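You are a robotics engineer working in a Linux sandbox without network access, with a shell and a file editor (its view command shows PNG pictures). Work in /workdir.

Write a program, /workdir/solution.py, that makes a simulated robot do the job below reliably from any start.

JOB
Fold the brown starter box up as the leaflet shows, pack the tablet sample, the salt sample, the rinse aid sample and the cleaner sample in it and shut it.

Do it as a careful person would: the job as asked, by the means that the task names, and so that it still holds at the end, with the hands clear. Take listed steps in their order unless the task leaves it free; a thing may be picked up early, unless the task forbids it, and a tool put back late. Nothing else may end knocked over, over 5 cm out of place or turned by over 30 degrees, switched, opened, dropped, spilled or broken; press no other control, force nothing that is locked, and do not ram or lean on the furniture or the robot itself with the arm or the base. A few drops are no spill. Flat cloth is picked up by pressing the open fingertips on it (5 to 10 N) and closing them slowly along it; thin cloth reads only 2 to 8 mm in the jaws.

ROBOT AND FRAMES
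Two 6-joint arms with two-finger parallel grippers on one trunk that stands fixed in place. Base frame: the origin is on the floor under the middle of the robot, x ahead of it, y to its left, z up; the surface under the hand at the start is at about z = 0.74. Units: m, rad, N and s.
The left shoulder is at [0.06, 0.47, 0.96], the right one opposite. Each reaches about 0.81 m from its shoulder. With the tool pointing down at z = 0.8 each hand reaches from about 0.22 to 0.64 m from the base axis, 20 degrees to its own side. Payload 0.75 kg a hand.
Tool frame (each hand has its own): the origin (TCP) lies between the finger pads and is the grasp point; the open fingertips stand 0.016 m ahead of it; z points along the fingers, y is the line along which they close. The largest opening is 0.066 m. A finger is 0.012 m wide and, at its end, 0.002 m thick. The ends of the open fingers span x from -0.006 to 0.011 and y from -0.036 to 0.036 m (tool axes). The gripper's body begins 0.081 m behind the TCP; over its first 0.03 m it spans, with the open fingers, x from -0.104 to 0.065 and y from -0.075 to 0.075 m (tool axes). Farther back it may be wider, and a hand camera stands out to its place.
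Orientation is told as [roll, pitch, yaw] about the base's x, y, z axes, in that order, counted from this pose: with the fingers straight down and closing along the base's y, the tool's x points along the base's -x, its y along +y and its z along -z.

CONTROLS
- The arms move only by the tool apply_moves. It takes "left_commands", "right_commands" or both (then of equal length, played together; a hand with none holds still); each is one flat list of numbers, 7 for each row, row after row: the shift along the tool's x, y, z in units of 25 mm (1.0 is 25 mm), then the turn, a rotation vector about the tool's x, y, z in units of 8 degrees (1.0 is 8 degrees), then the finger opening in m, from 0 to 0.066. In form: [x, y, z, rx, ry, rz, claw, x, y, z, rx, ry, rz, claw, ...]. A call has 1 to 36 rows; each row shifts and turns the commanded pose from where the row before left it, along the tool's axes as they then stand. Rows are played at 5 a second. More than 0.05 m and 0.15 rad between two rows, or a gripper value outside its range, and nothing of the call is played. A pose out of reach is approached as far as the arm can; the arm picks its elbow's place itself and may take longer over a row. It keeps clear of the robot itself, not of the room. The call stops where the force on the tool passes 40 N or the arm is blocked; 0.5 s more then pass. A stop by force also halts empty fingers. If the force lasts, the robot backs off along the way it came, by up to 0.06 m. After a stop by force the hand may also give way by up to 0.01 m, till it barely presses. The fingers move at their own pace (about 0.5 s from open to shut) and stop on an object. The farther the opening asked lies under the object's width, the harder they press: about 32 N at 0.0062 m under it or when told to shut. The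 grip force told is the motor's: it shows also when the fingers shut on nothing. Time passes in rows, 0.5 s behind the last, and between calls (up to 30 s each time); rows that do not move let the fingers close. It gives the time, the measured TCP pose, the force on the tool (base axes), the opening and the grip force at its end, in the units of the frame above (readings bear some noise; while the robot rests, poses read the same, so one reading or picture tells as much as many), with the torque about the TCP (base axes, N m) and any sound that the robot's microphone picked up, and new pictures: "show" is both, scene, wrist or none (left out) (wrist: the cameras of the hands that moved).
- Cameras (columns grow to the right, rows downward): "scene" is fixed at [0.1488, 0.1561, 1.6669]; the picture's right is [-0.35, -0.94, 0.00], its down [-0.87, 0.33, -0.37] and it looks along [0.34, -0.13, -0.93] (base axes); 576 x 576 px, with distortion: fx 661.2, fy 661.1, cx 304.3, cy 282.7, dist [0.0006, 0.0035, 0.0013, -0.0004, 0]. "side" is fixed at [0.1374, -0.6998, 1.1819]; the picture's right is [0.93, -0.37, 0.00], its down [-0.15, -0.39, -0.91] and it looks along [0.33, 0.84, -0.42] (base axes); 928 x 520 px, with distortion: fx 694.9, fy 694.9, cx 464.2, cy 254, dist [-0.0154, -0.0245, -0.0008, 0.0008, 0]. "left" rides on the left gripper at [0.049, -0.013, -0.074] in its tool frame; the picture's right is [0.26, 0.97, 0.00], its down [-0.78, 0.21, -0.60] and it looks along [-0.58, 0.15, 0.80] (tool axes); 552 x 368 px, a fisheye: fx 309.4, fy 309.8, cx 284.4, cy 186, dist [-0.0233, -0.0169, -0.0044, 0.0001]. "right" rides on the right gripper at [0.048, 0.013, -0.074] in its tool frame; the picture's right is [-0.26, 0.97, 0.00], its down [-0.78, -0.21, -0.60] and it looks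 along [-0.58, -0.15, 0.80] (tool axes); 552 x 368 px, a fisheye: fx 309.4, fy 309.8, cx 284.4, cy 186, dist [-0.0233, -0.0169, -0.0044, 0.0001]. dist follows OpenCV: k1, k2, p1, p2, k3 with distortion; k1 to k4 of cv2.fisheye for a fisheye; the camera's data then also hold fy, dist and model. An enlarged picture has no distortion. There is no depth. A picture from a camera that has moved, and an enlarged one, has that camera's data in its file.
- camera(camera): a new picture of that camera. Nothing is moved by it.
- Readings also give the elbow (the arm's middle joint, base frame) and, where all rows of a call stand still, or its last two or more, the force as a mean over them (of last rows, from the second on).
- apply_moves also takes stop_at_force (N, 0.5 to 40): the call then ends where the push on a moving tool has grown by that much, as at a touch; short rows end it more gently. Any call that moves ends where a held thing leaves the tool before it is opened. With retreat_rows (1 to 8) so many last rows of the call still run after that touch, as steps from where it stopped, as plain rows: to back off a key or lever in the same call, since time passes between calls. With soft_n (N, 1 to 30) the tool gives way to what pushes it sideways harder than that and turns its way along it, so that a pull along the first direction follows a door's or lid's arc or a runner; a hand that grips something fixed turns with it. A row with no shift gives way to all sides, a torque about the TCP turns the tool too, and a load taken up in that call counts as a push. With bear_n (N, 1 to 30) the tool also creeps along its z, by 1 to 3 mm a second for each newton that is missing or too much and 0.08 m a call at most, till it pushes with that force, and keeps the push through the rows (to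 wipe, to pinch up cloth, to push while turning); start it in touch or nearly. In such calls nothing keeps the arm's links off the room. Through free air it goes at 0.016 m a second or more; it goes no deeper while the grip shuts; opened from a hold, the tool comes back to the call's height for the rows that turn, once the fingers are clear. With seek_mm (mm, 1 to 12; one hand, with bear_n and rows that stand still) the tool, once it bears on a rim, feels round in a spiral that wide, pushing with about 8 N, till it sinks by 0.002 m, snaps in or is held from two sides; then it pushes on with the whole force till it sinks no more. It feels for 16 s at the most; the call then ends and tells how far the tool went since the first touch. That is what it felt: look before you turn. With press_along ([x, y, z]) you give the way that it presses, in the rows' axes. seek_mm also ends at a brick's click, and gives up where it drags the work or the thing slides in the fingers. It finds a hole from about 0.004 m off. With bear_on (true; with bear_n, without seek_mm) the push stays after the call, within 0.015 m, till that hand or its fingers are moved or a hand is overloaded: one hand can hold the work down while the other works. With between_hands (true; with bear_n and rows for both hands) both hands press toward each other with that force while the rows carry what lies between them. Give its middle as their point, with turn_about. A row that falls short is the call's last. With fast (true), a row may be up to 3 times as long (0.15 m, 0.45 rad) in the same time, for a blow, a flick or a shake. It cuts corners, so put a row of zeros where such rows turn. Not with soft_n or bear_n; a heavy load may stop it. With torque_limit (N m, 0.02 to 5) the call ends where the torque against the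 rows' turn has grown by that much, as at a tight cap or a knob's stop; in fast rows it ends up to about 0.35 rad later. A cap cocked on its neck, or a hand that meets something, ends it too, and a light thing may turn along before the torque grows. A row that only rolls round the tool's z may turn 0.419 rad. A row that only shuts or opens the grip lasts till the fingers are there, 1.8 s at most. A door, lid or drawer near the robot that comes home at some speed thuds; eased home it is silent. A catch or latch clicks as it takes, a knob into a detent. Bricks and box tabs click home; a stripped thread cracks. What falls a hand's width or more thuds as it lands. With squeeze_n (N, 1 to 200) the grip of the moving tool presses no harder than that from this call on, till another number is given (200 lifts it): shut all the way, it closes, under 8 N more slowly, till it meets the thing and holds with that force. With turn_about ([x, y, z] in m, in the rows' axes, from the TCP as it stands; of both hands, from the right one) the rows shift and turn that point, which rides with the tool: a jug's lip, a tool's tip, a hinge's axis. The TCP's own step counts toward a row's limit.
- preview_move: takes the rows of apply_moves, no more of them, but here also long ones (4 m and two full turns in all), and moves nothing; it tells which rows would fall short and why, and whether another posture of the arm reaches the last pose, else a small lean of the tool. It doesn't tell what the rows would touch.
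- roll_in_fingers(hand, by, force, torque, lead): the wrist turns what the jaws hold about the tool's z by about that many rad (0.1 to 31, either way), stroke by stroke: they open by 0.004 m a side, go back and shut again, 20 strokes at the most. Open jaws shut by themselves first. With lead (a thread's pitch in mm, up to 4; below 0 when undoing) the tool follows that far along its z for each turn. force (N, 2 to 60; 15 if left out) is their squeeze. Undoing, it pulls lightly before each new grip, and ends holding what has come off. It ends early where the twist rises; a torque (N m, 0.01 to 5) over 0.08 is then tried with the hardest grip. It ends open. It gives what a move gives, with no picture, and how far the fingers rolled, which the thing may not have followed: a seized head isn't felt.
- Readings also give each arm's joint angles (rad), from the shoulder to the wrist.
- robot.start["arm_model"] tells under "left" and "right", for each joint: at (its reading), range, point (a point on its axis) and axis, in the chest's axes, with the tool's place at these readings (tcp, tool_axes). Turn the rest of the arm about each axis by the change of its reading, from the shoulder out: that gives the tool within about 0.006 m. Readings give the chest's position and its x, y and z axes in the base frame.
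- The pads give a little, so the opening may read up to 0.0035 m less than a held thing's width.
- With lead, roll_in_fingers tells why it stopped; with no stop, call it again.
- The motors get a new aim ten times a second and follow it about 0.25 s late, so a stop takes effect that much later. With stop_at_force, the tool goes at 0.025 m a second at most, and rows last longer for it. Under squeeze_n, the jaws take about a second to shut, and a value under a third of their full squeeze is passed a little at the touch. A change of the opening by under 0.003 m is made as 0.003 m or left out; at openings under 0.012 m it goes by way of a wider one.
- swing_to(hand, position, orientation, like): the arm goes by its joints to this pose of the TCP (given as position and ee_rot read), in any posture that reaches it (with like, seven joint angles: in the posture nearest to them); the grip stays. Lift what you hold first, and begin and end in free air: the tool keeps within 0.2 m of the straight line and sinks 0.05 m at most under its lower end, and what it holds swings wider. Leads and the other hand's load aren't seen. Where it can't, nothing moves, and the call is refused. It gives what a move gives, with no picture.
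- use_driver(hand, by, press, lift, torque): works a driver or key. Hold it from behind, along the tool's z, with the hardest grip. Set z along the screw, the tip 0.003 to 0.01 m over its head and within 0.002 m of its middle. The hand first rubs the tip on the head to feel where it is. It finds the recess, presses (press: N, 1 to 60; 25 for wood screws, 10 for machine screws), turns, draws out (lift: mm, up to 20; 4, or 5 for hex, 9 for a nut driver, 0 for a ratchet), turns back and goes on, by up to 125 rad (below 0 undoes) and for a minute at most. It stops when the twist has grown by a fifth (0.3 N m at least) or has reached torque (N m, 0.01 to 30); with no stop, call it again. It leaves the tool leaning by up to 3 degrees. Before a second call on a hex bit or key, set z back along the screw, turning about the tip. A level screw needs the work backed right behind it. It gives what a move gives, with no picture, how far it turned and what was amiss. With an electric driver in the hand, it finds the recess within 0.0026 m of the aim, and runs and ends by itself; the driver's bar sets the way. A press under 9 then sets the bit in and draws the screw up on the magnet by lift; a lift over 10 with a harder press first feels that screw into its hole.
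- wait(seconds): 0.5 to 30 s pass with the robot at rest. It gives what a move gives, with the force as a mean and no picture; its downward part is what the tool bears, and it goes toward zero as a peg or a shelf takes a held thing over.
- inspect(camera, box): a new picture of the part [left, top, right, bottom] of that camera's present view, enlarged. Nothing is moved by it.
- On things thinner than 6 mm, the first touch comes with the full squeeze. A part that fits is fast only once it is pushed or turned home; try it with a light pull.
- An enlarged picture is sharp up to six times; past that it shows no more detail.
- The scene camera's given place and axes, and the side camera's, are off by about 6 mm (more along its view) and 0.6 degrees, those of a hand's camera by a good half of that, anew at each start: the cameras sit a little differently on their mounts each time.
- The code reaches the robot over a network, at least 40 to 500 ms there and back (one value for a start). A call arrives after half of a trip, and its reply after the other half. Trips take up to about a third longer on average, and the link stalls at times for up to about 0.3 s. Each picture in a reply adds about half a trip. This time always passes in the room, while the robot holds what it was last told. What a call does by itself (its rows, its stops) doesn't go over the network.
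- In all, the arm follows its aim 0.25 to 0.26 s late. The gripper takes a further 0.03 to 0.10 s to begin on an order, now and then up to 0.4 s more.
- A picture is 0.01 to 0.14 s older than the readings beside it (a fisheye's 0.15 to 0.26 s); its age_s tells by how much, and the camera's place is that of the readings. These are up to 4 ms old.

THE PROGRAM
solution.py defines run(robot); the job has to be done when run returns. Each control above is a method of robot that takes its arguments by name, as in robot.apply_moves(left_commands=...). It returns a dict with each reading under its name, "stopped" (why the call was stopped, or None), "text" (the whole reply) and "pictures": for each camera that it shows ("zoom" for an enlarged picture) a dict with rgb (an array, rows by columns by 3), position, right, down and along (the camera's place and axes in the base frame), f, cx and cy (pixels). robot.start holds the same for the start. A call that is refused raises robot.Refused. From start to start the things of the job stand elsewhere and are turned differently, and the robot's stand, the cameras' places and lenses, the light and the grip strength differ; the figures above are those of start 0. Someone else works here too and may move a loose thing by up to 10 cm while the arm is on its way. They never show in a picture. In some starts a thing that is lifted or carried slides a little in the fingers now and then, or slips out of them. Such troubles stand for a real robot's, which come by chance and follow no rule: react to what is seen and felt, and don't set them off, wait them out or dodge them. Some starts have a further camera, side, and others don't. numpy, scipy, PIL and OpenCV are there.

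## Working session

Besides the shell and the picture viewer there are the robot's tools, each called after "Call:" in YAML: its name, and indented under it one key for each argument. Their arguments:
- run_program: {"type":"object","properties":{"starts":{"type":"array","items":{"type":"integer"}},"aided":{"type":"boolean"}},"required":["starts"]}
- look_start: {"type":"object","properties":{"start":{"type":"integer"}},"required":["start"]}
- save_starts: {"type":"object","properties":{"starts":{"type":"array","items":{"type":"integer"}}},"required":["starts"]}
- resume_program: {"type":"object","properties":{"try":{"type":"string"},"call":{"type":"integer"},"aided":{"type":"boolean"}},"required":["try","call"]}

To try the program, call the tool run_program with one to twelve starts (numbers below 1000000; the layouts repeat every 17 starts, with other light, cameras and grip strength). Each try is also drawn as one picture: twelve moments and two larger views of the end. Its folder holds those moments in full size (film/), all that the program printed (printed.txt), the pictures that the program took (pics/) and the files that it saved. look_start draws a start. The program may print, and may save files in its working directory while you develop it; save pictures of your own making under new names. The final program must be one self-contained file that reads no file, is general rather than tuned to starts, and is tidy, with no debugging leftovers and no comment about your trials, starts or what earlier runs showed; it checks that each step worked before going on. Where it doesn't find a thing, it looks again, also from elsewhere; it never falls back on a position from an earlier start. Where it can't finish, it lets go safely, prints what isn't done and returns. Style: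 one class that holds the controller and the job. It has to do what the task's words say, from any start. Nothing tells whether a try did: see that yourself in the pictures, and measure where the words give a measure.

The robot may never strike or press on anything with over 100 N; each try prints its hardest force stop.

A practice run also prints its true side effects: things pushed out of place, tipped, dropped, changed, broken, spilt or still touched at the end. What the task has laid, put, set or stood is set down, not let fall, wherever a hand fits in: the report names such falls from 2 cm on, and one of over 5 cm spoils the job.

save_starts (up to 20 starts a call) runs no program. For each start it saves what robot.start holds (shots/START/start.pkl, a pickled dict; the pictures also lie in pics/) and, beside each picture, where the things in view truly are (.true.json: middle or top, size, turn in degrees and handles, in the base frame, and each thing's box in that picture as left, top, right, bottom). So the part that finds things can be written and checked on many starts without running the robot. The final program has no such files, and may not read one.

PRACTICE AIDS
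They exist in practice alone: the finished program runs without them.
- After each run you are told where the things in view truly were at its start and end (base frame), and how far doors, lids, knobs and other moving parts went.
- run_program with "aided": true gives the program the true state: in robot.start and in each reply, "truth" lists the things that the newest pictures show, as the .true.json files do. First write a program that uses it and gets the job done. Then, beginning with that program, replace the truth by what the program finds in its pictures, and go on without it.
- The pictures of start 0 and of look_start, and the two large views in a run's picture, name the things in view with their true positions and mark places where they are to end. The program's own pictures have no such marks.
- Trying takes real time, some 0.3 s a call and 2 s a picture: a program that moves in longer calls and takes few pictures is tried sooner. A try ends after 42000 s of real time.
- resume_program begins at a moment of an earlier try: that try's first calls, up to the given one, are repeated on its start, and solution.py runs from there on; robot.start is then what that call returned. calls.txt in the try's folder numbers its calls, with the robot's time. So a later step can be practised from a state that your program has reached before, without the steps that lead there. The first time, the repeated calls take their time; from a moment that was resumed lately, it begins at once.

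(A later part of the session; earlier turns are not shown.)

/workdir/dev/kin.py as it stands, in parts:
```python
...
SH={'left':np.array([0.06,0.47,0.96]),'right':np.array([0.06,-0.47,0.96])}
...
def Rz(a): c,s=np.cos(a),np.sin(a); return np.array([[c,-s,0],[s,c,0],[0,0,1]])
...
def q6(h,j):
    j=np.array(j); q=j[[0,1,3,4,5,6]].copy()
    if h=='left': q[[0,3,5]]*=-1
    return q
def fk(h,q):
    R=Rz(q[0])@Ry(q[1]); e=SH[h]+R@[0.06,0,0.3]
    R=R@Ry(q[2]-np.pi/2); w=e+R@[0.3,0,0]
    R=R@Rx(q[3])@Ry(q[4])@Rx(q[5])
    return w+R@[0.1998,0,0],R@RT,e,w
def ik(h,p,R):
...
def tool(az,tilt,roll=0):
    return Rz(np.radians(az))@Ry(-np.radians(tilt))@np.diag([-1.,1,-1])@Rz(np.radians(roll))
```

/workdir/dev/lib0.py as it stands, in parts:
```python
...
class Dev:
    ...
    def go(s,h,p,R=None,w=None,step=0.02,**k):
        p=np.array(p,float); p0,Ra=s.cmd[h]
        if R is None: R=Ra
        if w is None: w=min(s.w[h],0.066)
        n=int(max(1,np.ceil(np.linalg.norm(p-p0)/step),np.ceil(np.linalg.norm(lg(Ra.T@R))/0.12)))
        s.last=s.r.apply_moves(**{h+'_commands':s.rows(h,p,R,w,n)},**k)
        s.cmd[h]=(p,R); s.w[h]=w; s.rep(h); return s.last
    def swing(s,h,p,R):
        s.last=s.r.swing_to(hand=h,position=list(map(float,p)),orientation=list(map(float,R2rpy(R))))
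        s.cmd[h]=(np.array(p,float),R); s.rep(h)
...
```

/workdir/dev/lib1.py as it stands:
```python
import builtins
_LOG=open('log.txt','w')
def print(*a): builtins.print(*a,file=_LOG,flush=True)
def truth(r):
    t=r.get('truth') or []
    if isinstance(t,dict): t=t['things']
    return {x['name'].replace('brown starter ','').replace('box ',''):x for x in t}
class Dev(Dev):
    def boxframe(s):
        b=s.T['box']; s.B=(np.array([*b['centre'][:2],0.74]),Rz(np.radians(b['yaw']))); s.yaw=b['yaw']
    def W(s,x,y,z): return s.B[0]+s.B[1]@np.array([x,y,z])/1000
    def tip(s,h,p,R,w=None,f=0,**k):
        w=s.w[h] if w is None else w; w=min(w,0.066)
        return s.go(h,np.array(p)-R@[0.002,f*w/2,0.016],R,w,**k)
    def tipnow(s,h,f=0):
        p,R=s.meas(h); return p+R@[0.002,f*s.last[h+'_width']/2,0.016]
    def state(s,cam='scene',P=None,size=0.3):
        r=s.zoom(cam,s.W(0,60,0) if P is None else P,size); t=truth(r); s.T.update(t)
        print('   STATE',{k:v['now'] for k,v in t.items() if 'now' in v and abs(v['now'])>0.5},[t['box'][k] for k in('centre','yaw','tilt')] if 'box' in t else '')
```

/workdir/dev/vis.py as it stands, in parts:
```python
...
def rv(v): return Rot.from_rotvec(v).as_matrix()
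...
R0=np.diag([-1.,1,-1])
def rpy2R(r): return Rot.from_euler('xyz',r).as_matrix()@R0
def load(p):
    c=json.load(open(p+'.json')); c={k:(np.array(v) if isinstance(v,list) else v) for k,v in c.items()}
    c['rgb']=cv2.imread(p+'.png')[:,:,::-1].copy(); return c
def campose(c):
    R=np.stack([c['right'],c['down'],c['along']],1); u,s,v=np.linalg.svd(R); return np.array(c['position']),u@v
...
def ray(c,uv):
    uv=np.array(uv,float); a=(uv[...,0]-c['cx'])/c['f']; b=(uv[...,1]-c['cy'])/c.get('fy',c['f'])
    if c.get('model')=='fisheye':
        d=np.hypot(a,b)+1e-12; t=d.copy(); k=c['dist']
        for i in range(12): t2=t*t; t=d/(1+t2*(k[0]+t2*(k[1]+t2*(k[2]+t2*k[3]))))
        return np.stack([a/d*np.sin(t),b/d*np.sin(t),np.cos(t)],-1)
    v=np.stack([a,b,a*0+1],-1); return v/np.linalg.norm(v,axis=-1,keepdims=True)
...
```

View /workdir/view/a.png

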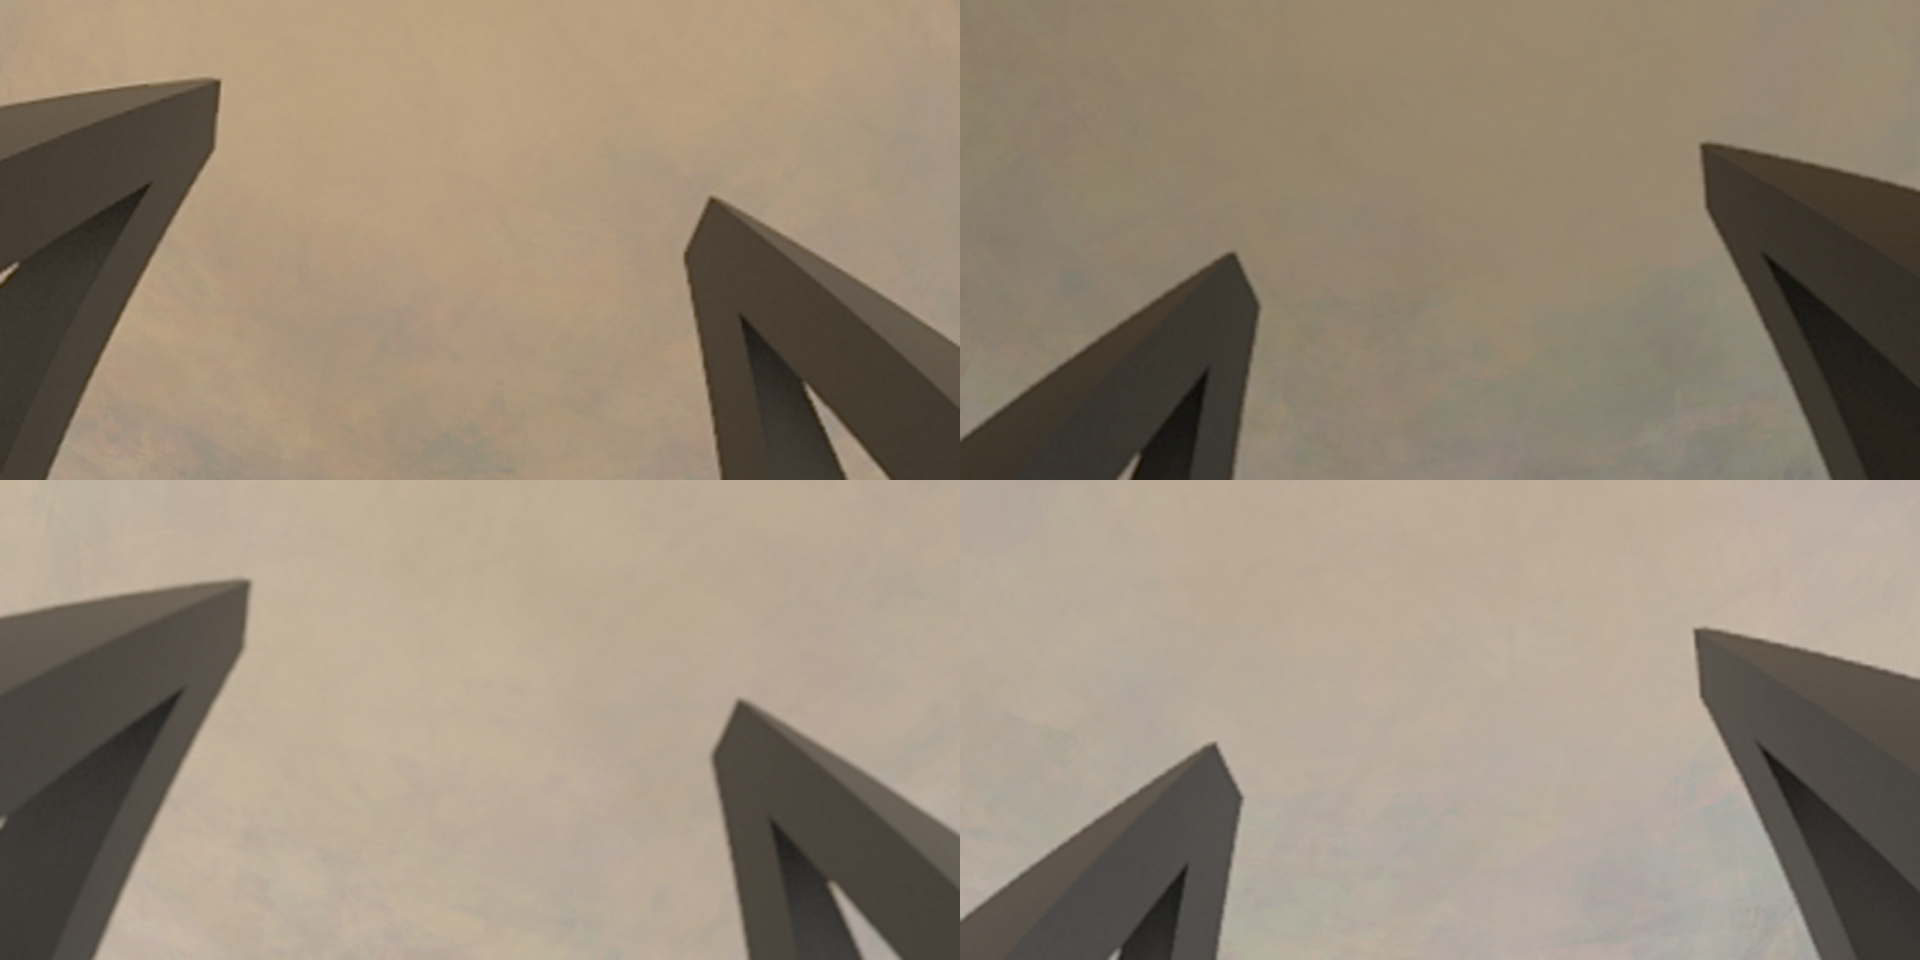

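```bash
cd /workdir; cat > dev/t3.py <<'E'
from vis import *
out=pickle.load(open('dev/fits.pkl','rb'))
c=out['005_start3']['data'][0]['pic']
cams={'3l':([-7.04,5.51,1.68],[-.38,-.17,-.17]),'3r':([2.26,-1.52,1.44],[.37,.01,.01]),'10l':([-4.68,1.56,1.61],[-.05,-.05,-.02]),'10r':([1.69,-.57,3.81],[.22,-.15,-.05])}
# per finger: tip +x corner, tip -x corner, hole apex ; then points on lines: +x inner, +x outer, -x inner
obs={'3l':[(-1,(220,80),(215,148),(152,183),(0,160),(0,106),(48,478)),(1,(712,197),(685,257),(739,315),(958,405),(958,345),(722,478))],
'3r':[(-1,(273,252),(299,306),(249,367),(30,478),(0,438),(274,478)),(1,(741,144),(747,208),(802,252),(958,275),(958,190),(868,478))],
'10l':[(-1,(250,100),(244,167),(185,208),(0,215),(0,138),(93,478)),(1,(740,219),(713,277),(770,337),(958,408),(958,355),(750,478))],
'10r':[(-1,(255,263),(282,318),(228,384),(28,478),(0,428),(258,478)),(1,(735,149),(741,216),(798,263),(958,297),(958,198),(860,478))]}
rays=[[] for i in range(6)]
for k,o in obs.items():
    s=1 if k[-1]=='r' else -1
    R=np.array([[-0.256*s,0.9667,0],[-0.776,-0.2055*s,-0.5965],[-0.5766,-0.1527*s,0.8026]]).T
    p=np.array([48.7,13*s,-73.4])+cams[k][0]; R=rv(np.radians(cams[k][1]))@R
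    for f in o:
        for i,uv in enumerate(f[1:]):
            uv=(np.array(uv)+.5)/2.4-.5+[80,50]; M=np.diag([1,f[0],1]); rays[i].append((M@p,M@R@ray(c,uv)))
pts=[]
for i in range(3):
    A=sum(np.eye(3)-np.outer(d,d) for p,d in rays[i]); b=sum((np.eye(3)-np.outer(d,d))@p for p,d in rays[i]); X=np.linalg.solve(A,b); pts.append(X)
    print(X,[np.linalg.norm(np.cross(X-p,d)).round(1) for p,d in rays[i]])
for i,X in((3,pts[0]),(4,pts[0]+[0,1,0]),(5,pts[1])):
    N=np.array([np.cross(p-X,d)/np.linalg.norm(np.cross(p-X,d)) for p,d in rays[i]]); u,s,v=np.linalg.svd(N); print(v[2]/-v[2][2],s)
for s in (0,1,2,5):
    d=pickle.load(open(f'shots/{s}/start.pkl','rb'))
    for h in SH:
        p0,Ra=campose(d['pictures'][h]); Rt=rpy2R(d[h+'_ee_rot']); print((Rt.T@(p0-d[h+'_position']))*1000,end=' ')
    print()
for run,D in out.items():
  for h in SH:
    L=[];M=[]
    for x in D['data']:
        if x['h']==h:
            r=x['r']; p0,Ra=campose(x['pic']); Rt=rpy2R(r[h+'_ee_rot']); L.append((Rt.T@(p0-r[h+'_position']))*1000); M.append(Rt.T@Ra)
    print(np.mean(L,0),np.std(L,0),np.mean(M,0).T.round(4).tolist())
E
python3 dev/t3.py
```

```text
[ 7.35 33.88 17.16] [np.float64(0.5), np.float64(0.6), np.float64(0.8), np.float64(0.5), np.float64(0.1), np.float64(0.7), np.float64(0.2), np.float64(0.3)]
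[-2.13 33.46 16.23] [np.float64(0.5), np.float64(0.7), np.float64(0.9), np.float64(0.6), np.float64(0.1), np.float64(0.7), np.float64(0.2), np.float64(0.1)]
[ 0.63 35.77 -0.89] [np.float64(0.4), np.float64(0.6), np.float64(1.0), np.float64(0.6), np.float64(0.2), np.float64(0.8), np.float64(0.3), np.float64(0.1)]
[ 0.2  0.1 -1. ] [2.8  0.37 0.04]
[ 0.17  0.56 -1.  ] [2.82 0.17 0.03]
[-0.38  0.1  -1.  ] [2.81 0.32 0.03]
[ 48.63 -13.47 -73.82] [ 49.22  13.26 -74.07] 
[ 48.89 -12.16 -73.79] [ 47.97  13.56 -73.64] 
[ 48.04 -12.95 -73.74] [ 48.8   12.26 -73.82] 
[ 48.74 -13.22 -73.89] [ 49.57  13.23 -73.5 ] 
[ 49.77 -12.92 -73.29] [0.33 0.59 0.2 ] [[0.2557, 0.9668, -0.0006], [-0.7756, 0.2047, -0.5971], [-0.5772, 0.1532, 0.8021]]
[ 48.23  12.8  -73.49] [0.46 0.57 0.21] [[-0.2556, 0.9668, 0.0], [-0.7753, -0.2049, -0.5974], [-0.5775, -0.1527, 0.802]]
[ 48.72 -12.4  -73.65] [0.59 0.46 0.27] [[0.2559, 0.9667, 0.0002], [-0.7758, 0.2055, -0.5966], [-0.5767, 0.1525, 0.8026]]
[ 48.45  12.37 -73.51] [0.68 0.47 0.4 ] [[-0.2564, 0.9666, -0.0], [-0.7754, -0.2057, -0.597], [-0.577, -0.153, 0.8023]]
```

```bash
cd /workdir; cat dev/lib0.py dev/kin.py dev/lib1.py > solution.py; cat >> solution.py <<'E'
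def run(robot):
    d=Dev(robot)
    rng=np.random.default_rng(2); data=[]
    for h,o,sg in(('right','left',1),('left','right',-1)):
        d.swing(o,[0.3,0.5*sg,1.0],R0)
        n=0
        while n<6:
            p=np.array([rng.uniform(.3,.5),-sg*rng.uniform(-.05,.2),rng.uniform(.84,.88)])
            R=tool(sg*rng.uniform(-10,110),rng.uniform(0,48),0)@Rz(np.radians(rng.uniform(-100,100)))
            s=ik(h,p,R)
            if s is None or s[1]>0.56 or s[0][4]<0.4 or abs(s[0][3])>1.9 or abs(s[0][5])>2.5: continue
            n+=1; d.swing(h,p,R); q0=s[0]
            for k in range(10):
                q=q0+rng.choice([-1,1],6)*rng.uniform(0,0.03,6)*[1,1,1,2,2,2]
                P,RR,_,_=fk(h,q); r=d.go(h,P,RR,step=rng.choice([0.005,0.02]))
                data.append(dict(h=h,p=P,R=RR,k=k,r={k:v for k,v in r.items() if k!='pictures'}))
                if k%5==4:
                    r=robot.wait(seconds=4); data.append(dict(h=h,p=P,R=RR,k=-1,r={k:v for k,v in r.items() if k!='pictures'}))
    pickle.dump(dict(data=data),open('data.pkl','wb'))
E
cat > dev/t4.py <<'E'
from vis import *
import glob
def jac(h,q):
    p,R,_,_=fk(h,q); J=np.zeros((6,6))
    for i in range(6):
        d=q.copy(); d[i]+=1e-6; p2,R2,_,_=fk(h,d); J[:3,i]=(p2-p)/1e-6; J[3:,i]=Rot.from_matrix(R2@R.T).as_rotvec()/1e-6
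    return J
def grav(h,q):
    def U(q):
        p,R,e,w=fk(h,q); return 9.81*(0.8*(e[2]*.75)+0.75*(e[2]+w[2])/2+0.1*w[2]+0.75*(p+R@[-0.01,0,-0.11])[2])
    return np.array([-(U(q+np.eye(6)[i]*1e-6)-U(q))/1e-6 for i in range(6)])
np.set_printoptions(precision=3)
for f in sorted(glob.glob('runs/006*/data.pkl')):
  D=pickle.load(open(f,'rb'))['data']
  for h in SH:
    E=[];T=[];G=[];S=[];prev=None;W=[];Z=[]
    for x in D:
        if x['h']!=h: continue
        r=x['r']; q=ik(h,np.array(r[h+'_position']),rpy2R(r[h+'_ee_rot']))[0]; qc=ik(h,x['p'],x['R'])[0]
        Z.append(q-q6(h,r[h+'_joint angles']))
        if x['k']==-1: W.append((q-prev)*np.sign(S[-1]))
        if x['k']>0:
            E.append(np.degrees(q-qc));T.append(jac(h,q).T@np.r_[r[h+'_contact_force'],r[h+'_wrist_torque']]);G.append(grav(h,q));S.append(q-prev)
        prev=q
    E,T,G,S=map(np.array,(E,T,G,S))
    print(f,h,'creep',np.degrees(np.mean(W,0)),'q diff',np.degrees(np.mean(Z,0)),np.degrees(np.std(Z,0)))
    for i in range(6):
        m=abs(S[:,i])>0.004; A=np.c_[np.sign(S[m,i]),G[m,i],np.ones(m.sum())]; c=np.linalg.lstsq(A,E[m,i],rcond=None)[0]
        B=np.c_[np.radians(E[:,i]),G[:,i],np.ones(len(E))]; k=np.linalg.lstsq(B,T[:,i],rcond=None)[0]
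        print('  j',i,'band,sag,const',c,'res',(A@c-E[m,i]).std().round(3),'G',G[:,i].mean().round(2),'| kp,g,c',k,(B@k-T[:,i]).std().round(2))
E
```

```text
(no output)
```

Call:
run_program:
  starts: [4,9]

```text
start 4: the program ran to its end; ended at 293 s after 158 calls; force stops 0; side effects: none; picture: runs/006_start4/film.png
truly, at the start (base frame, m): brown starter box middle [0.368, -0.049, 0.741], turned 151.0 degrees; tablet sample middle [0.554, 0.244, 0.749], turned 157.0 degrees; brown starter box inside top [0.367, -0.05, 0.743], turned 151.0 degrees; salt sample middle [0.619, 0.115, 0.749], turned 91.0 degrees; rinse aid sample middle [0.547, -0.094, 0.749], turned 59.0 degrees; cleaner sample middle [0.665, -0.121, 0.749], turned 89.0 degrees; brown starter box right front ear middle [0.315, 0.091, 0.741], turned to -0.0 degrees (shut 90.0, open 0.0); brown starter box inner wall middle [0.438, 0.079, 0.741], turned to 0.0 degrees (shut 90.0, open 0.0); brown starter box wall top middle [0.426, 0.057, 0.741], turned to 0.0 degrees (shut 90.0, open 0.0); brass hose adapter middle [0.358, 0.312, 0.759], turned -90.0 degrees; brown starter box front wall middle [0.413, 0.034, 0.741], turned to -0.0 degrees (shut 90.0, open 0.0); blue coil middle [0.446, 0.329, 0.755], turned -83.0 degrees; brown starter box back wall middle [0.322, -0.131, 0.741], turned to -0.0 degrees (shut 90.0, open 0.0); brown starter box right side middle [0.268, 0.006, 0.741], turned to 0.0 degrees (shut 90.0, open 0.0); yellow strainer middle [0.348, 0.375, 0.75], turned -90.0 degrees; brown starter box lid middle [0.28, -0.209, 0.741], turned to 0.0 degrees (shut 90.0, open 0.0)
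truly, at the end (base frame, m): brown starter box middle [0.368, -0.049, 0.741], turned 151.0 degrees; tablet sample middle [0.554, 0.244, 0.749], turned 157.0 degrees; brown starter box inside top [0.367, -0.05, 0.743], turned 151.0 degrees; salt sample middle [0.619, 0.115, 0.749], turned 91.0 degrees; rinse aid sample middle [0.547, -0.094, 0.749], turned 59.0 degrees; cleaner sample middle [0.665, -0.121, 0.749], turned 89.0 degrees; brown starter box right front ear middle [0.315, 0.091, 0.741], turned to -0.0 degrees (shut 90.0, open 0.0); brown starter box inner wall middle [0.438, 0.079, 0.741], turned to 0.0 degrees (shut 90.0, open 0.0); brown starter box wall top middle [0.426, 0.057, 0.741], turned to 0.0 degrees (shut 90.0, open 0.0); brown starter box front wall middle [0.413, 0.034, 0.741], turned to -0.0 degrees (shut 90.0, open 0.0); brown starter box right side middle [0.268, 0.006, 0.741], turned to 0.0 degrees (shut 90.0, open 0.0); brass hose adapter middle [0.358, 0.312, 0.759], turned -90.0 degrees; blue coil middle [0.446, 0.329, 0.755], turned -83.0 degrees; yellow strainer middle [0.348, 0.375, 0.75], turned -90.0 degrees; brown starter box right back ear middle [0.223, -0.076, 0.741], turned to 0.0 degrees (shut 90.0, open 0.0); brown starter box left front ear middle [0.514, -0.019, 0.741], turned to -0.0 degrees (shut 90.0, open 0.0)
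truly, parts that move: brown starter box right front ear turns from 90 (shut) to 0 (open) degrees: -0 at the start, -0 to -0 on the way, -0 at the end; brown starter box inner wall turns from 90 (shut) to 0 (open) degrees: 0 at the start, 0 to 0 on the way, 0 at the end; brown starter box wall top turns from 90 (shut) to 0 (open) degrees: 0 at the start, 0 to 0 on the way, 0 at the end; brown starter box front wall turns from 90 (shut) to 0 (open) degrees: -0 at the start, -0 to -0 on the way, -0 at the end; brown starter box back wall turns from 90 (shut) to 0 (open) degrees: -0 at the start, -0 to -0 on the way, -0 at the end; brown starter box right side turns from 90 (shut) to 0 (open) degrees: 0 at the start, 0 to 0 on the way, 0 at the end; brown starter box lid turns from 90 (shut) to 0 (open) degrees: 0 at the start, 0 to 0 on the way, 0 at the end; brown starter box right back ear turns from 90 (shut) to 0 (open) degrees: 0 at the start, 0 to 0 on the way, 0 at the end

start 9: the program ran to its end; ended at 292 s after 158 calls; force stops 0; side effects: none; picture: runs/006_start9/film.png
truly, at the start (base frame, m): brown starter box middle [0.445, 0.059, 0.741], turned 27.0 degrees; tablet sample middle [0.657, 0.218, 0.749], turned 3.0 degrees; brown starter box inside top [0.444, 0.061, 0.743], turned 27.0 degrees; salt sample middle [0.657, 0.123, 0.749], turned 34.0 degrees; rinse aid sample middle [0.592, -0.12, 0.749], turned -135.0 degrees; cleaner sample middle [0.677, -0.156, 0.749], turned -76.0 degrees; brown starter box lid middle [0.362, 0.223, 0.741], turned to -0.0 degrees (shut 90.0, open 0.0); brown starter box right lid wing middle [0.454, 0.272, 0.741], turned to 0.0 degrees (shut 90.0, open 0.0); brass hose adapter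 middle [0.408, 0.362, 0.759], turned -90.0 degrees; brown starter box back wall middle [0.402, 0.144, 0.741], turned to -0.0 degrees (shut 90.0, open 0.0); brown starter box lid flap middle [0.325, 0.299, 0.741], turned to 0.0 degrees (shut 90.0, open 0.0); brown starter box right back ear middle [0.504, 0.194, 0.741], turned to 0.0 degrees (shut 90.0, open 0.0); brown starter box left lid wing middle [0.268, 0.179, 0.741], turned to 0.0 degrees (shut 90.0, open 0.0); blue coil middle [0.496, 0.379, 0.755], turned -83.0 degrees; yellow strainer middle [0.398, 0.425, 0.75], turned -90.0 degrees; brown starter box left back ear middle [0.301, 0.092, 0.741], turned to 0.0 degrees (shut 90.0, open 0.0)
truly, at the end (base frame, m): brown starter box middle [0.445, 0.059, 0.741], turned 27.0 degrees; tablet sample middle [0.657, 0.218, 0.749], turned 3.0 degrees; brown starter box inside top [0.444, 0.061, 0.743], turned 27.0 degrees; salt sample middle [0.657, 0.123, 0.749], turned 34.0 degrees; rinse aid sample middle [0.592, -0.12, 0.749], turned -135.0 degrees; cleaner sample middle [0.677, -0.156, 0.749], turned -76.0 degrees; brown starter box left back ear middle [0.301, 0.092, 0.741], turned to 0.0 degrees (shut 90.0, open 0.0); brown starter box left lid wing middle [0.268, 0.179, 0.741], turned to 0.0 degrees (shut 90.0, open 0.0); brown starter box back wall middle [0.402, 0.144, 0.741], turned to -0.0 degrees (shut 90.0, open 0.0); brown starter box lid middle [0.362, 0.223, 0.741], turned to -0.0 degrees (shut 90.0, open 0.0); brown starter box left side middle [0.343, 0.008, 0.741], turned to 0.0 degrees (shut 90.0, open 0.0); brown starter box lid flap middle [0.325, 0.299, 0.741], turned to 0.0 degrees (shut 90.0, open 0.0); brown starter box right lid wing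 middle [0.454, 0.272, 0.741], turned to 0.0 degrees (shut 90.0, open 0.0); brown starter box right back ear middle [0.504, 0.194, 0.741], turned to 0.0 degrees (shut 90.0, open 0.0); brown starter box right side middle [0.547, 0.111, 0.741], turned to 0.0 degrees (shut 90.0, open 0.0); brass hose adapter middle [0.408, 0.362, 0.759], turned -90.0 degrees
truly, parts that move: brown starter box lid turns from 90 (shut) to 0 (open) degrees: -0 at the start, -0 to -0 on the way, -0 at the end; brown starter box right lid wing turns from 90 (shut) to 0 (open) degrees: 0 at the start, 0 to 0 on the way, 0 at the end; brown starter box back wall turns from 90 (shut) to 0 (open) degrees: -0 at the start, -0 to -0 on the way, -0 at the end; brown starter box lid flap turns from 90 (shut) to 0 (open) degrees: 0 at the start, 0 to 0 on the way, 0 at the end; brown starter box right back ear turns from 90 (shut) to 0 (open) degrees: 0 at the start, 0 to 0 on the way, 0 at the end; brown starter box left lid wing turns from 90 (shut) to 0 (open) degrees: 0 at the start, 0 to 0 on the way, 0 at the end; brown starter box left back ear turns from 90 (shut) to 0 (open) degrees: 0 at the start, 0 to 0 on the way, 0 at the end; brown starter box left side turns from 90 (shut) to 0 (open) degrees: 0 at the start, 0 to 0 on the way, 0 at the end
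```

```bash
cd /workdir; python3 dev/t4.py
```

```text
runs/006_start4/data.pkl left creep [0.014 0.07  0.125 0.091 0.051 0.031] q diff [ 0.003 -0.091  0.103 -0.004  0.005 -0.045] [0.044 0.04  0.061 0.117 0.072 0.121]
  j 0 band,sag,const [-0.132  0.     0.01 ] res 0.097 G 0.0 | kp,g,c [36.867  0.     0.086] 0.59
  j 1 band,sag,const [-0.739  0.118  0.21 ] res 0.147 G 7.46 | kp,g,c [95.171 -0.336  1.239] 1.18
  j 2 band,sag,const [-0.382  0.024  0.359] res 0.177 G 3.19 | kp,g,c [285.743  -0.904   0.652] 1.32
  j 3 band,sag,const [-0.239  0.572  0.072] res 0.307 G 0.11 | kp,g,c [ 9.189  0.167 -0.001] 0.22
  j 4 band,sag,const [-0.2   -0.368  0.009] res 0.183 G 0.07 | kp,g,c [72.568  0.264 -0.285] 1.55
  j 5 band,sag,const [-0.122  2.171  0.006] res 0.371 G 0.0 | kp,g,c [-0.086 -0.206  0.005] 0.06
runs/006_start4/data.pkl right creep [0.008 0.006 0.075 0.142 0.048 0.052] q diff [ 0.011 -0.101  0.113 -0.023 -0.029  0.066] [0.043 0.038 0.061 0.114 0.069 0.11 ]
  j 0 band,sag,const [-0.125  0.     0.035] res 0.086 G 0.0 | kp,g,c [16.65   0.     0.081] 0.49
  j 1 band,sag,const [-0.808  0.1    0.344] res 0.121 G 7.7 | kp,g,c [123.767  -0.176  -0.358] 1.23
  j 2 band,sag,const [-0.416  0.444 -0.997] res 0.153 G 3.31 | kp,g,c [281.253  -0.81    0.61 ] 1.11
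  j 3 band,sag,const [-0.225  0.185  0.042] res 0.281 G 0.09 | kp,g,c [11.055  0.409  0.011] 0.21
  j 4 band,sag,const [-0.23   0.042  0.06 ] res 0.22 G 0.19 | kp,g,c [15.823  1.348 -0.261] 1.33
  j 5 band,sag,const [-0.108  6.457 -0.04 ] res 0.342 G 0.01 | kp,g,c [ 3.096 -0.569  0.012] 0.09
runs/006_start9/data.pkl left creep [0.006 0.064 0.057 0.066 0.015 0.022] q diff [-0.001 -0.093  0.107 -0.024 -0.016 -0.031] [0.038 0.043 0.053 0.11  0.069 0.108]
  j 0 band,sag,const [-0.09   0.    -0.022] res 0.139 G 0.0 | kp,g,c [48.724  0.    -0.028] 0.6
  j 1 band,sag,const [-0.746  0.084  0.429] res 0.16 G 7.45 | kp,g,c [75.865 -0.15   0.355] 1.24
  j 2 band,sag,const [-0.362  0.269 -0.355] res 0.287 G 3.19 | kp,g,c [255.897  -0.757   0.391] 1.68
  j 3 band,sag,const [-0.173  0.944 -0.063] res 0.271 G 0.11 | kp,g,c [21.979 -0.232  0.036] 0.21
  j 4 band,sag,const [-0.225  0.124 -0.042] res 0.217 G 0.07 | kp,g,c [78.705  0.071 -0.105] 1.64
  j 5 band,sag,const [-0.065 -4.017  0.027] res 0.303 G 0.0 | kp,g,c [ 0.402 -0.436  0.006] 0.06
runs/006_start9/data.pkl right creep [ 0.008  0.042  0.169  0.034  0.131 -0.042] q diff [ 0.004 -0.091  0.124 -0.014 -0.035  0.055] [0.039 0.045 0.055 0.117 0.061 0.127]
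  j 0 band,sag,const [-0.111  0.    -0.008] res 0.132 G 0.0 | kp,g,c [53.453  0.     0.104] 0.48
  j 1 band,sag,const [-0.761  0.136  0.093] res 0.151 G 7.7 | kp,g,c [129.412  -0.25    0.079] 1.06
  j 2 band,sag,const [-0.281  0.22  -0.334] res 0.277 G 3.32 | kp,g,c [242.574  -0.846   1.22 ] 1.66
  j 3 band,sag,const [-0.193 -0.015  0.128] res 0.302 G 0.09 | kp,g,c [11.529  0.228 -0.029] 0.2
  j 4 band,sag,const [-0.208  0.141  0.092] res 0.259 G 0.19 | kp,g,c [37.214  1.132 -0.304] 1.29
  j 5 band,sag,const [-0.07   7.407 -0.173] res 0.372 G 0.01 | kp,g,c [ 0.615 -0.141 -0.001] 0.08
```

```bash
cd /workdir; mkdir -p src; cat > src/10_head.py <<'E'
"""Fold the starter box, pack the four samples and shut it."""
import cv2
import numpy as np
from scipy.spatial.transform import Rotation

MM = 0.001
DEG = np.pi / 180
TABLE = 0.74
HANDS = ("left", "right")
OTHER = {"left": "right", "right": "left"}
SIDE = {"left": 1, "right": -1}
OPEN = 0.066

# Arm: link lengths, joint limits and the behaviour of the servos.
SHOULDER = {hand: np.array([0.06, 0.47 * SIDE[hand], 0.96]) for hand in HANDS}
UPPER_ARM = np.array([0.05955, 0.0, 0.3])
FOREARM = 0.3
WRIST = 0.1998
JOINT_LOW = np.array([-3.0, -1.7, 0.33, -2.9, 0.12, -2.98])
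JOINT_HIGH = np.array([3.0, 1.19, 3.0, 2.9, 2.15, 2.98])
FRICTION_BAND = np.array([0.11, 0.74, 0.36, 0.2, 0.2, 0.1]) * DEG
SAG = np.array([0.0, 0.14, 0.13, 0.3, 0.2, 0.0]) * DEG
STIFFNESS = np.array([43.0, 130.0, 227.0, 10.4, 37.0, 10.4])
TOOL_DOWN = np.diag([-1.0, 1.0, -1.0])
FLANGE = np.array([[0.0, 0.0, 1.0], [0.0, 1.0, 0.0], [-1.0, 0.0, 0.0]])

# Hand, in tool axes (mm). A finger is given for the +y side of a shut hand.
FINGERTIP = np.array([2.6, 0.0, 16.5]) * MM
FINGER = np.array([
    [7.4, 0.5, 17.0], [-2.1, 0.5, 16.2], [7.4, 1.6, 17.0], [-2.1, 1.6, 16.2],
    [16.5, 5.0, -28], [15, 26, -28], [-19, 5, -28], [-19, 26, -28],
    [27, 6, -42], [27, 26, -42], [27, 7, -60], [27, 26, -60],
    [-33, 7, -64], [-33, 26, -64], [12, 7, -81], [12, 26, -81], [-26, 7, -81], [-26, 26, -81]]) * MM
FINGER_OUTLINE = [((7.4, 1.6, 17.0), (12.0, 16.6, -10.0)), ((7.4, 0.6, 17.0), (-2.1, 0.5, 16.2)),
                  ((-2.1, 0.5, 16.2), (-13.5, 3.5, -13.8))]
HAND_BLOCKS = [((-30, -75, -109), (16, 75, -81)), ((-33, -40, -109), (30, 40, -100)),
               ((40, -27, -96), (66, 27, -70)), ((-104, -24, -158), (-52, 24, -104)),
               ((-55, -22, -150), (22, 22, -105)), ((-42, -32, -215), (22, 32, -145))]

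# The blank, lying flat (mm): x across, y from the front wall to the lid, z up from the card's middle.
CARD = 3.0
PANELS = {
    "base": (None, None, None, [(-91.5, -71.5), (91.5, -71.5), (91.5, 71.5), (-91.5, 71.5)], ""),
    "front": ("base", (0, -71.5), (-1, 0), [(-91.5, -116.5), (91.5, -116.5), (91.5, -71.5), (-91.5, -71.5)], "13"),
    "top": ("front", (0, -116.5), (-1, 0), [(-88.5, -123.5), (88.5, -123.5), (88.5, -116.5), (-88.5, -116.5)], "13"),
    "inner": ("top", (0, -123.5), (-1, 0),
              [(-88.5, -123.5), (-85.5, -165.5), (-68, -165.5), (-65, -168.5), (-35, -168.5), (-32, -165.5),
               (32, -165.5), (35, -168.5), (65, -168.5), (68, -165.5), (85.5, -165.5), (88.5, -123.5)], "013579a"),
    "back": ("base", (0, 71.5), (1, 0), [(-91.5, 71.5), (91.5, 71.5), (91.5, 116.5), (-91.5, 116.5)], "13"),
    "lid": ("back", (0, 116.5), (1, 0), [(-87, 116.5), (87, 116.5), (87, 249.5), (-87, 249.5)], ""),
    "flap": ("lid", (0, 249.5), (1, 0), [(-82, 249.5), (82, 249.5), (70, 286), (-70, 286)], "123"),
}
for sign, mark in ((1, "+"), (-1, "-")):
    for name, parent, pivot, axis, corners, cuts in (
            ("side", "base", (91.5, 0), (0, -1), [(91.5, -68), (136.5, -68), (136.5, 68), (91.5, 68)], "1"),
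            ("ear", "side" + mark, (115, -68), (-1, 0),
             [(94, -68), (94, -126), (124.5, -126), (134.7, -105.5), (134.7, -68)], "0123"),
            ("rear", "side" + mark, (115, 68), (1, 0),
             [(135, 68), (135, 100.5), (124.5, 121), (94.3, 121), (94.3, 68)], "0123"),
            ("wing", "lid", (87, 183), (0, -1),
             [(87, 243), (87, 124), (95, 125.5), (103, 130.5), (110, 138), (117, 148.5), (124.5, 164), (124.5, 229)],
             "1234567")):
        PANELS[name + mark] = (parent, (sign * pivot[0], pivot[1]), (axis[0], sign * axis[1]),
                               [(sign * x, y) for x, y in corners], cuts)
FOLDS = [name for name in PANELS if name != "base"]

# Where each unknown sits in the vector that the pictures refine, and how well it is known beforehand.
SLOTS = {"left": slice(0, 12), "right": slice(12, 24), "scene": slice(24, 30), "box": slice(30, 33)}
SLOTS.update({name: slice(33 + i, 34 + i) for i, name in enumerate(FOLDS)})
ARM_SPREAD = np.r_[np.array([1.2, 1.2, 1.2, 3, 2.5, 3]) * DEG, [4 * MM] * 3, [0.4 * DEG] * 3]
SPREAD = np.r_[ARM_SPREAD, ARM_SPREAD, [8 * MM] * 3, [0.7 * DEG] * 3, 0.05, 0.05, 0.3, [0.5] * len(FOLDS)]


def turn(vector):
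    angle = np.sqrt(vector[0] ** 2 + vector[1] ** 2 + vector[2] ** 2)
    if angle < 1e-12:
        return np.eye(3)
    x, y, z = np.asarray(vector) / angle
    cross = np.array([[0, -z, y], [z, 0, -x], [-y, x, 0]])
    return np.eye(3) + np.sin(angle) * cross + (1 - np.cos(angle)) * cross @ cross


def turn_vector(matrix):
    return Rotation.from_matrix(matrix).as_rotvec()


def about_x(angle):
    c, s = np.cos(angle), np.sin(angle)
    return np.array([[1, 0, 0], [0, c, -s], [0, s, c]])


def about_y(angle):
    c, s = np.cos(angle), np.sin(angle)
    return np.array([[c, 0, s], [0, 1, 0], [-s, 0, c]])


def about_z(angle):
    c, s = np.cos(angle), np.sin(angle)
    return np.array([[c, -s, 0], [s, c, 0], [0, 0, 1]])


def unit(vector):
    vector = np.asarray(vector, float)
    return vector / (np.linalg.norm(vector, axis=-1, keepdims=True) + 1e-12)


def wrap(angle):
    return (angle + np.pi) % (2 * np.pi) - np.pi


def attitude(heading, tilt, roll=0.0):
    """Tool axes for fingers that lean by tilt toward heading and are rolled about themselves (degrees)."""
    return about_z(heading * DEG) @ about_y(-tilt * DEG) @ TOOL_DOWN @ about_z(roll * DEG)


class Setback(Exception):
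    """A step did not come out as it should."""


class StarterBoxJob:
    def __init__(self, robot):
        self.robot = robot
        self.reply = robot.start
        self.scene_camera = robot.start["pictures"]["scene"]
        self.estimate = np.zeros(len(SPREAD))
        self.sent = {hand: self.read_pose(hand) for hand in HANDS}
        self.aim = {hand: self.read_joints(hand) for hand in HANDS}
        self.heading = {hand: np.zeros(6) for hand in HANDS}
        self.trim = {hand: np.zeros(6) for hand in HANDS}
        self.push = {hand: np.zeros(3) for hand in HANDS}
        self.width = {hand: OPEN for hand in HANDS}
        self.mount = {}
        for hand in HANDS:
            place, axes = self.given_camera(robot.start["pictures"][hand])
            tcp, tool = self.read_pose(hand)
            self.mount[hand] = tool.T @ (place - tcp), tool.T @ axes
        self.edges = self.cut_edges()

E
cat > src/20_arm.py <<'E'
    # ------------------------------------------------------------------ arm model

    @staticmethod
    def chain(hand, q):
        """TCP, tool axes, elbow and wrist for six joint angles."""
        axes = about_z(q[0]) @ about_y(q[1])
        elbow = SHOULDER[hand] + axes @ UPPER_ARM
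        axes = axes @ about_y(q[2] - np.pi / 2)
        wrist = elbow + FOREARM * axes[:, 0]
        axes = axes @ about_x(q[3]) @ about_y(q[4]) @ about_x(q[5])
        return wrist + WRIST * axes[:, 0], axes @ FLANGE, elbow, wrist

    @staticmethod
    def solve(hand, tcp, tool):
        """Joint angles for a tool pose; the arm is stretched toward a pose that is out of reach."""
        reach = tcp - WRIST * tool[:, 2] - SHOULDER[hand]
        upper, lean = np.linalg.norm(UPPER_ARM), np.arctan2(UPPER_ARM[2], UPPER_ARM[0])
        span = min(np.linalg.norm(reach), upper + FOREARM - 1e-6)
        rise = np.arctan2(reach[2], np.hypot(reach[0], reach[1]))
        rise += np.arccos((upper ** 2 + span ** 2 - FOREARM ** 2) / (2 * upper * span))
        bend = np.arccos((upper ** 2 + FOREARM ** 2 - span ** 2) / (2 * upper * FOREARM))
        q = [np.arctan2(reach[1], reach[0]), lean - rise, 1.5 * np.pi - bend - lean]
        rest = (about_z(q[0]) @ about_y(q[1] + q[2] - np.pi / 2)).T @ tool @ FLANGE.T
        return np.array(q + [np.arctan2(rest[1, 0], -rest[2, 0]), np.arccos(np.clip(rest[0, 0], -1, 1)),
                             np.arctan2(rest[0, 1], rest[0, 2])])

    def joint_axes(self, hand, q):
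        """The direction of each joint's axis and a point on it."""
        _, tool, elbow, wrist = self.chain(hand, q)
        level = about_z(q[0])[:, 1]
        forearm = unit(wrist - elbow)
        directions = np.array([[0, 0, 1], level, level, forearm, turn(forearm * q[3]) @ level, tool[:, 2]])
        return directions, np.array([SHOULDER[hand], SHOULDER[hand], elbow, wrist, wrist, wrist])

    def tip_jacobian(self, hand, q):
        tcp, tool, _, _ = self.chain(hand, q)
        directions, points = self.joint_axes(hand, q)
        return np.cross(directions, tcp + tool @ FINGERTIP - points).T

    def weight_torque(self, hand, q):
        tcp, tool, elbow, wrist = self.chain(hand, q)
        directions, points = self.joint_axes(hand, q)
        torque = np.zeros(6)
        for mass, centre, joints in ((0.8, 0.75 * elbow + 0.25 * SHOULDER[hand], 2), (0.75, (elbow + wrist) / 2, 3),
                                     (0.1, wrist, 3), (0.75, tcp + tool @ [-0.01, 0, -0.11], 6)):
            torque[:joints] -= 9.81 * mass * np.cross(directions, centre - points)[:joints, 2]
        return torque

    def read_pose(self, hand):
        angles = self.reply[hand + "_ee_rot"]
        return np.array(self.reply[hand + "_position"]), Rotation.from_euler("xyz", angles).as_matrix() @ TOOL_DOWN

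    def read_joints(self, hand):
        return self.solve(hand, *self.read_pose(hand))

    def joints(self, hand):
        """The true joint angles: the readings with the calibrated offsets."""
        return self.read_joints(hand) + self.estimate[SLOTS[hand]][:6]

    def tip(self, hand, finger=0, q=None, width=None):
        """Where the middle of the fingertips is (finger 0), or the tip of the finger on the -y or +y side."""
        tcp, tool, _, _ = self.chain(hand, self.joints(hand) if q is None else q)
        width = self.reply[hand + "_width"] if width is None else width
        return tcp + tool @ (FINGERTIP + [0, finger * width / 2, 0])

    def posture(self, hand, point, tool, finger=0, width=0.0):
        """Joint angles that put a fingertip at a point."""
        return self.solve(hand, point - tool @ (FINGERTIP + [0, finger * width / 2, 0]), tool)

    @staticmethod
    def in_range(q):
        return bool(np.all(q > JOINT_LOW) and np.all(q < JOINT_HIGH))

    def hand_parts(self, width):
        """The hand as convex parts in tool axes: the two fingers first."""
        parts = [(FINGER + [0, width / 2, 0]) * [1, side, 1] for side in (-1, 1)]
        for low, high in HAND_BLOCKS:
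            parts.append(np.array(np.meshgrid(*zip(low, high))).reshape(3, -1).T * MM)
        return parts

    def arm_parts(self, hand, q, width):
        tcp, tool, elbow, wrist = self.chain(hand, q)
        parts = [tcp + part @ tool.T for part in self.hand_parts(width)]
        corners = np.vstack([np.eye(3), -np.eye(3)]) * 0.042
        for a, b in ((wrist, elbow), (elbow, SHOULDER[hand])):
            parts.append(np.vstack([a + corners, b + corners]))
        return parts

    # ------------------------------------------------------------------ motion

    def command_pose(self, hand, q, push):
        """The pose to ask for, so that the soft joints end up at q and press with the force push."""
        step = q - self.aim[hand]
        self.heading[hand] = np.clip(self.heading[hand] + step / (0.04 * DEG), -1, 1)
        self.aim[hand], self.push[hand] = q, push
        lead = FRICTION_BAND * self.heading[hand] - SAG * self.weight_torque(hand, q) + self.trim[hand]
        lead += self.tip_jacobian(hand, q).T @ push / STIFFNESS
        return self.chain(hand, q - self.estimate[SLOTS[hand]][:6] + lead)[:2]

    def play(self, tracks, **options):
        """Play rows of (joints, opening, push) for one hand or both; tell whether all were played."""
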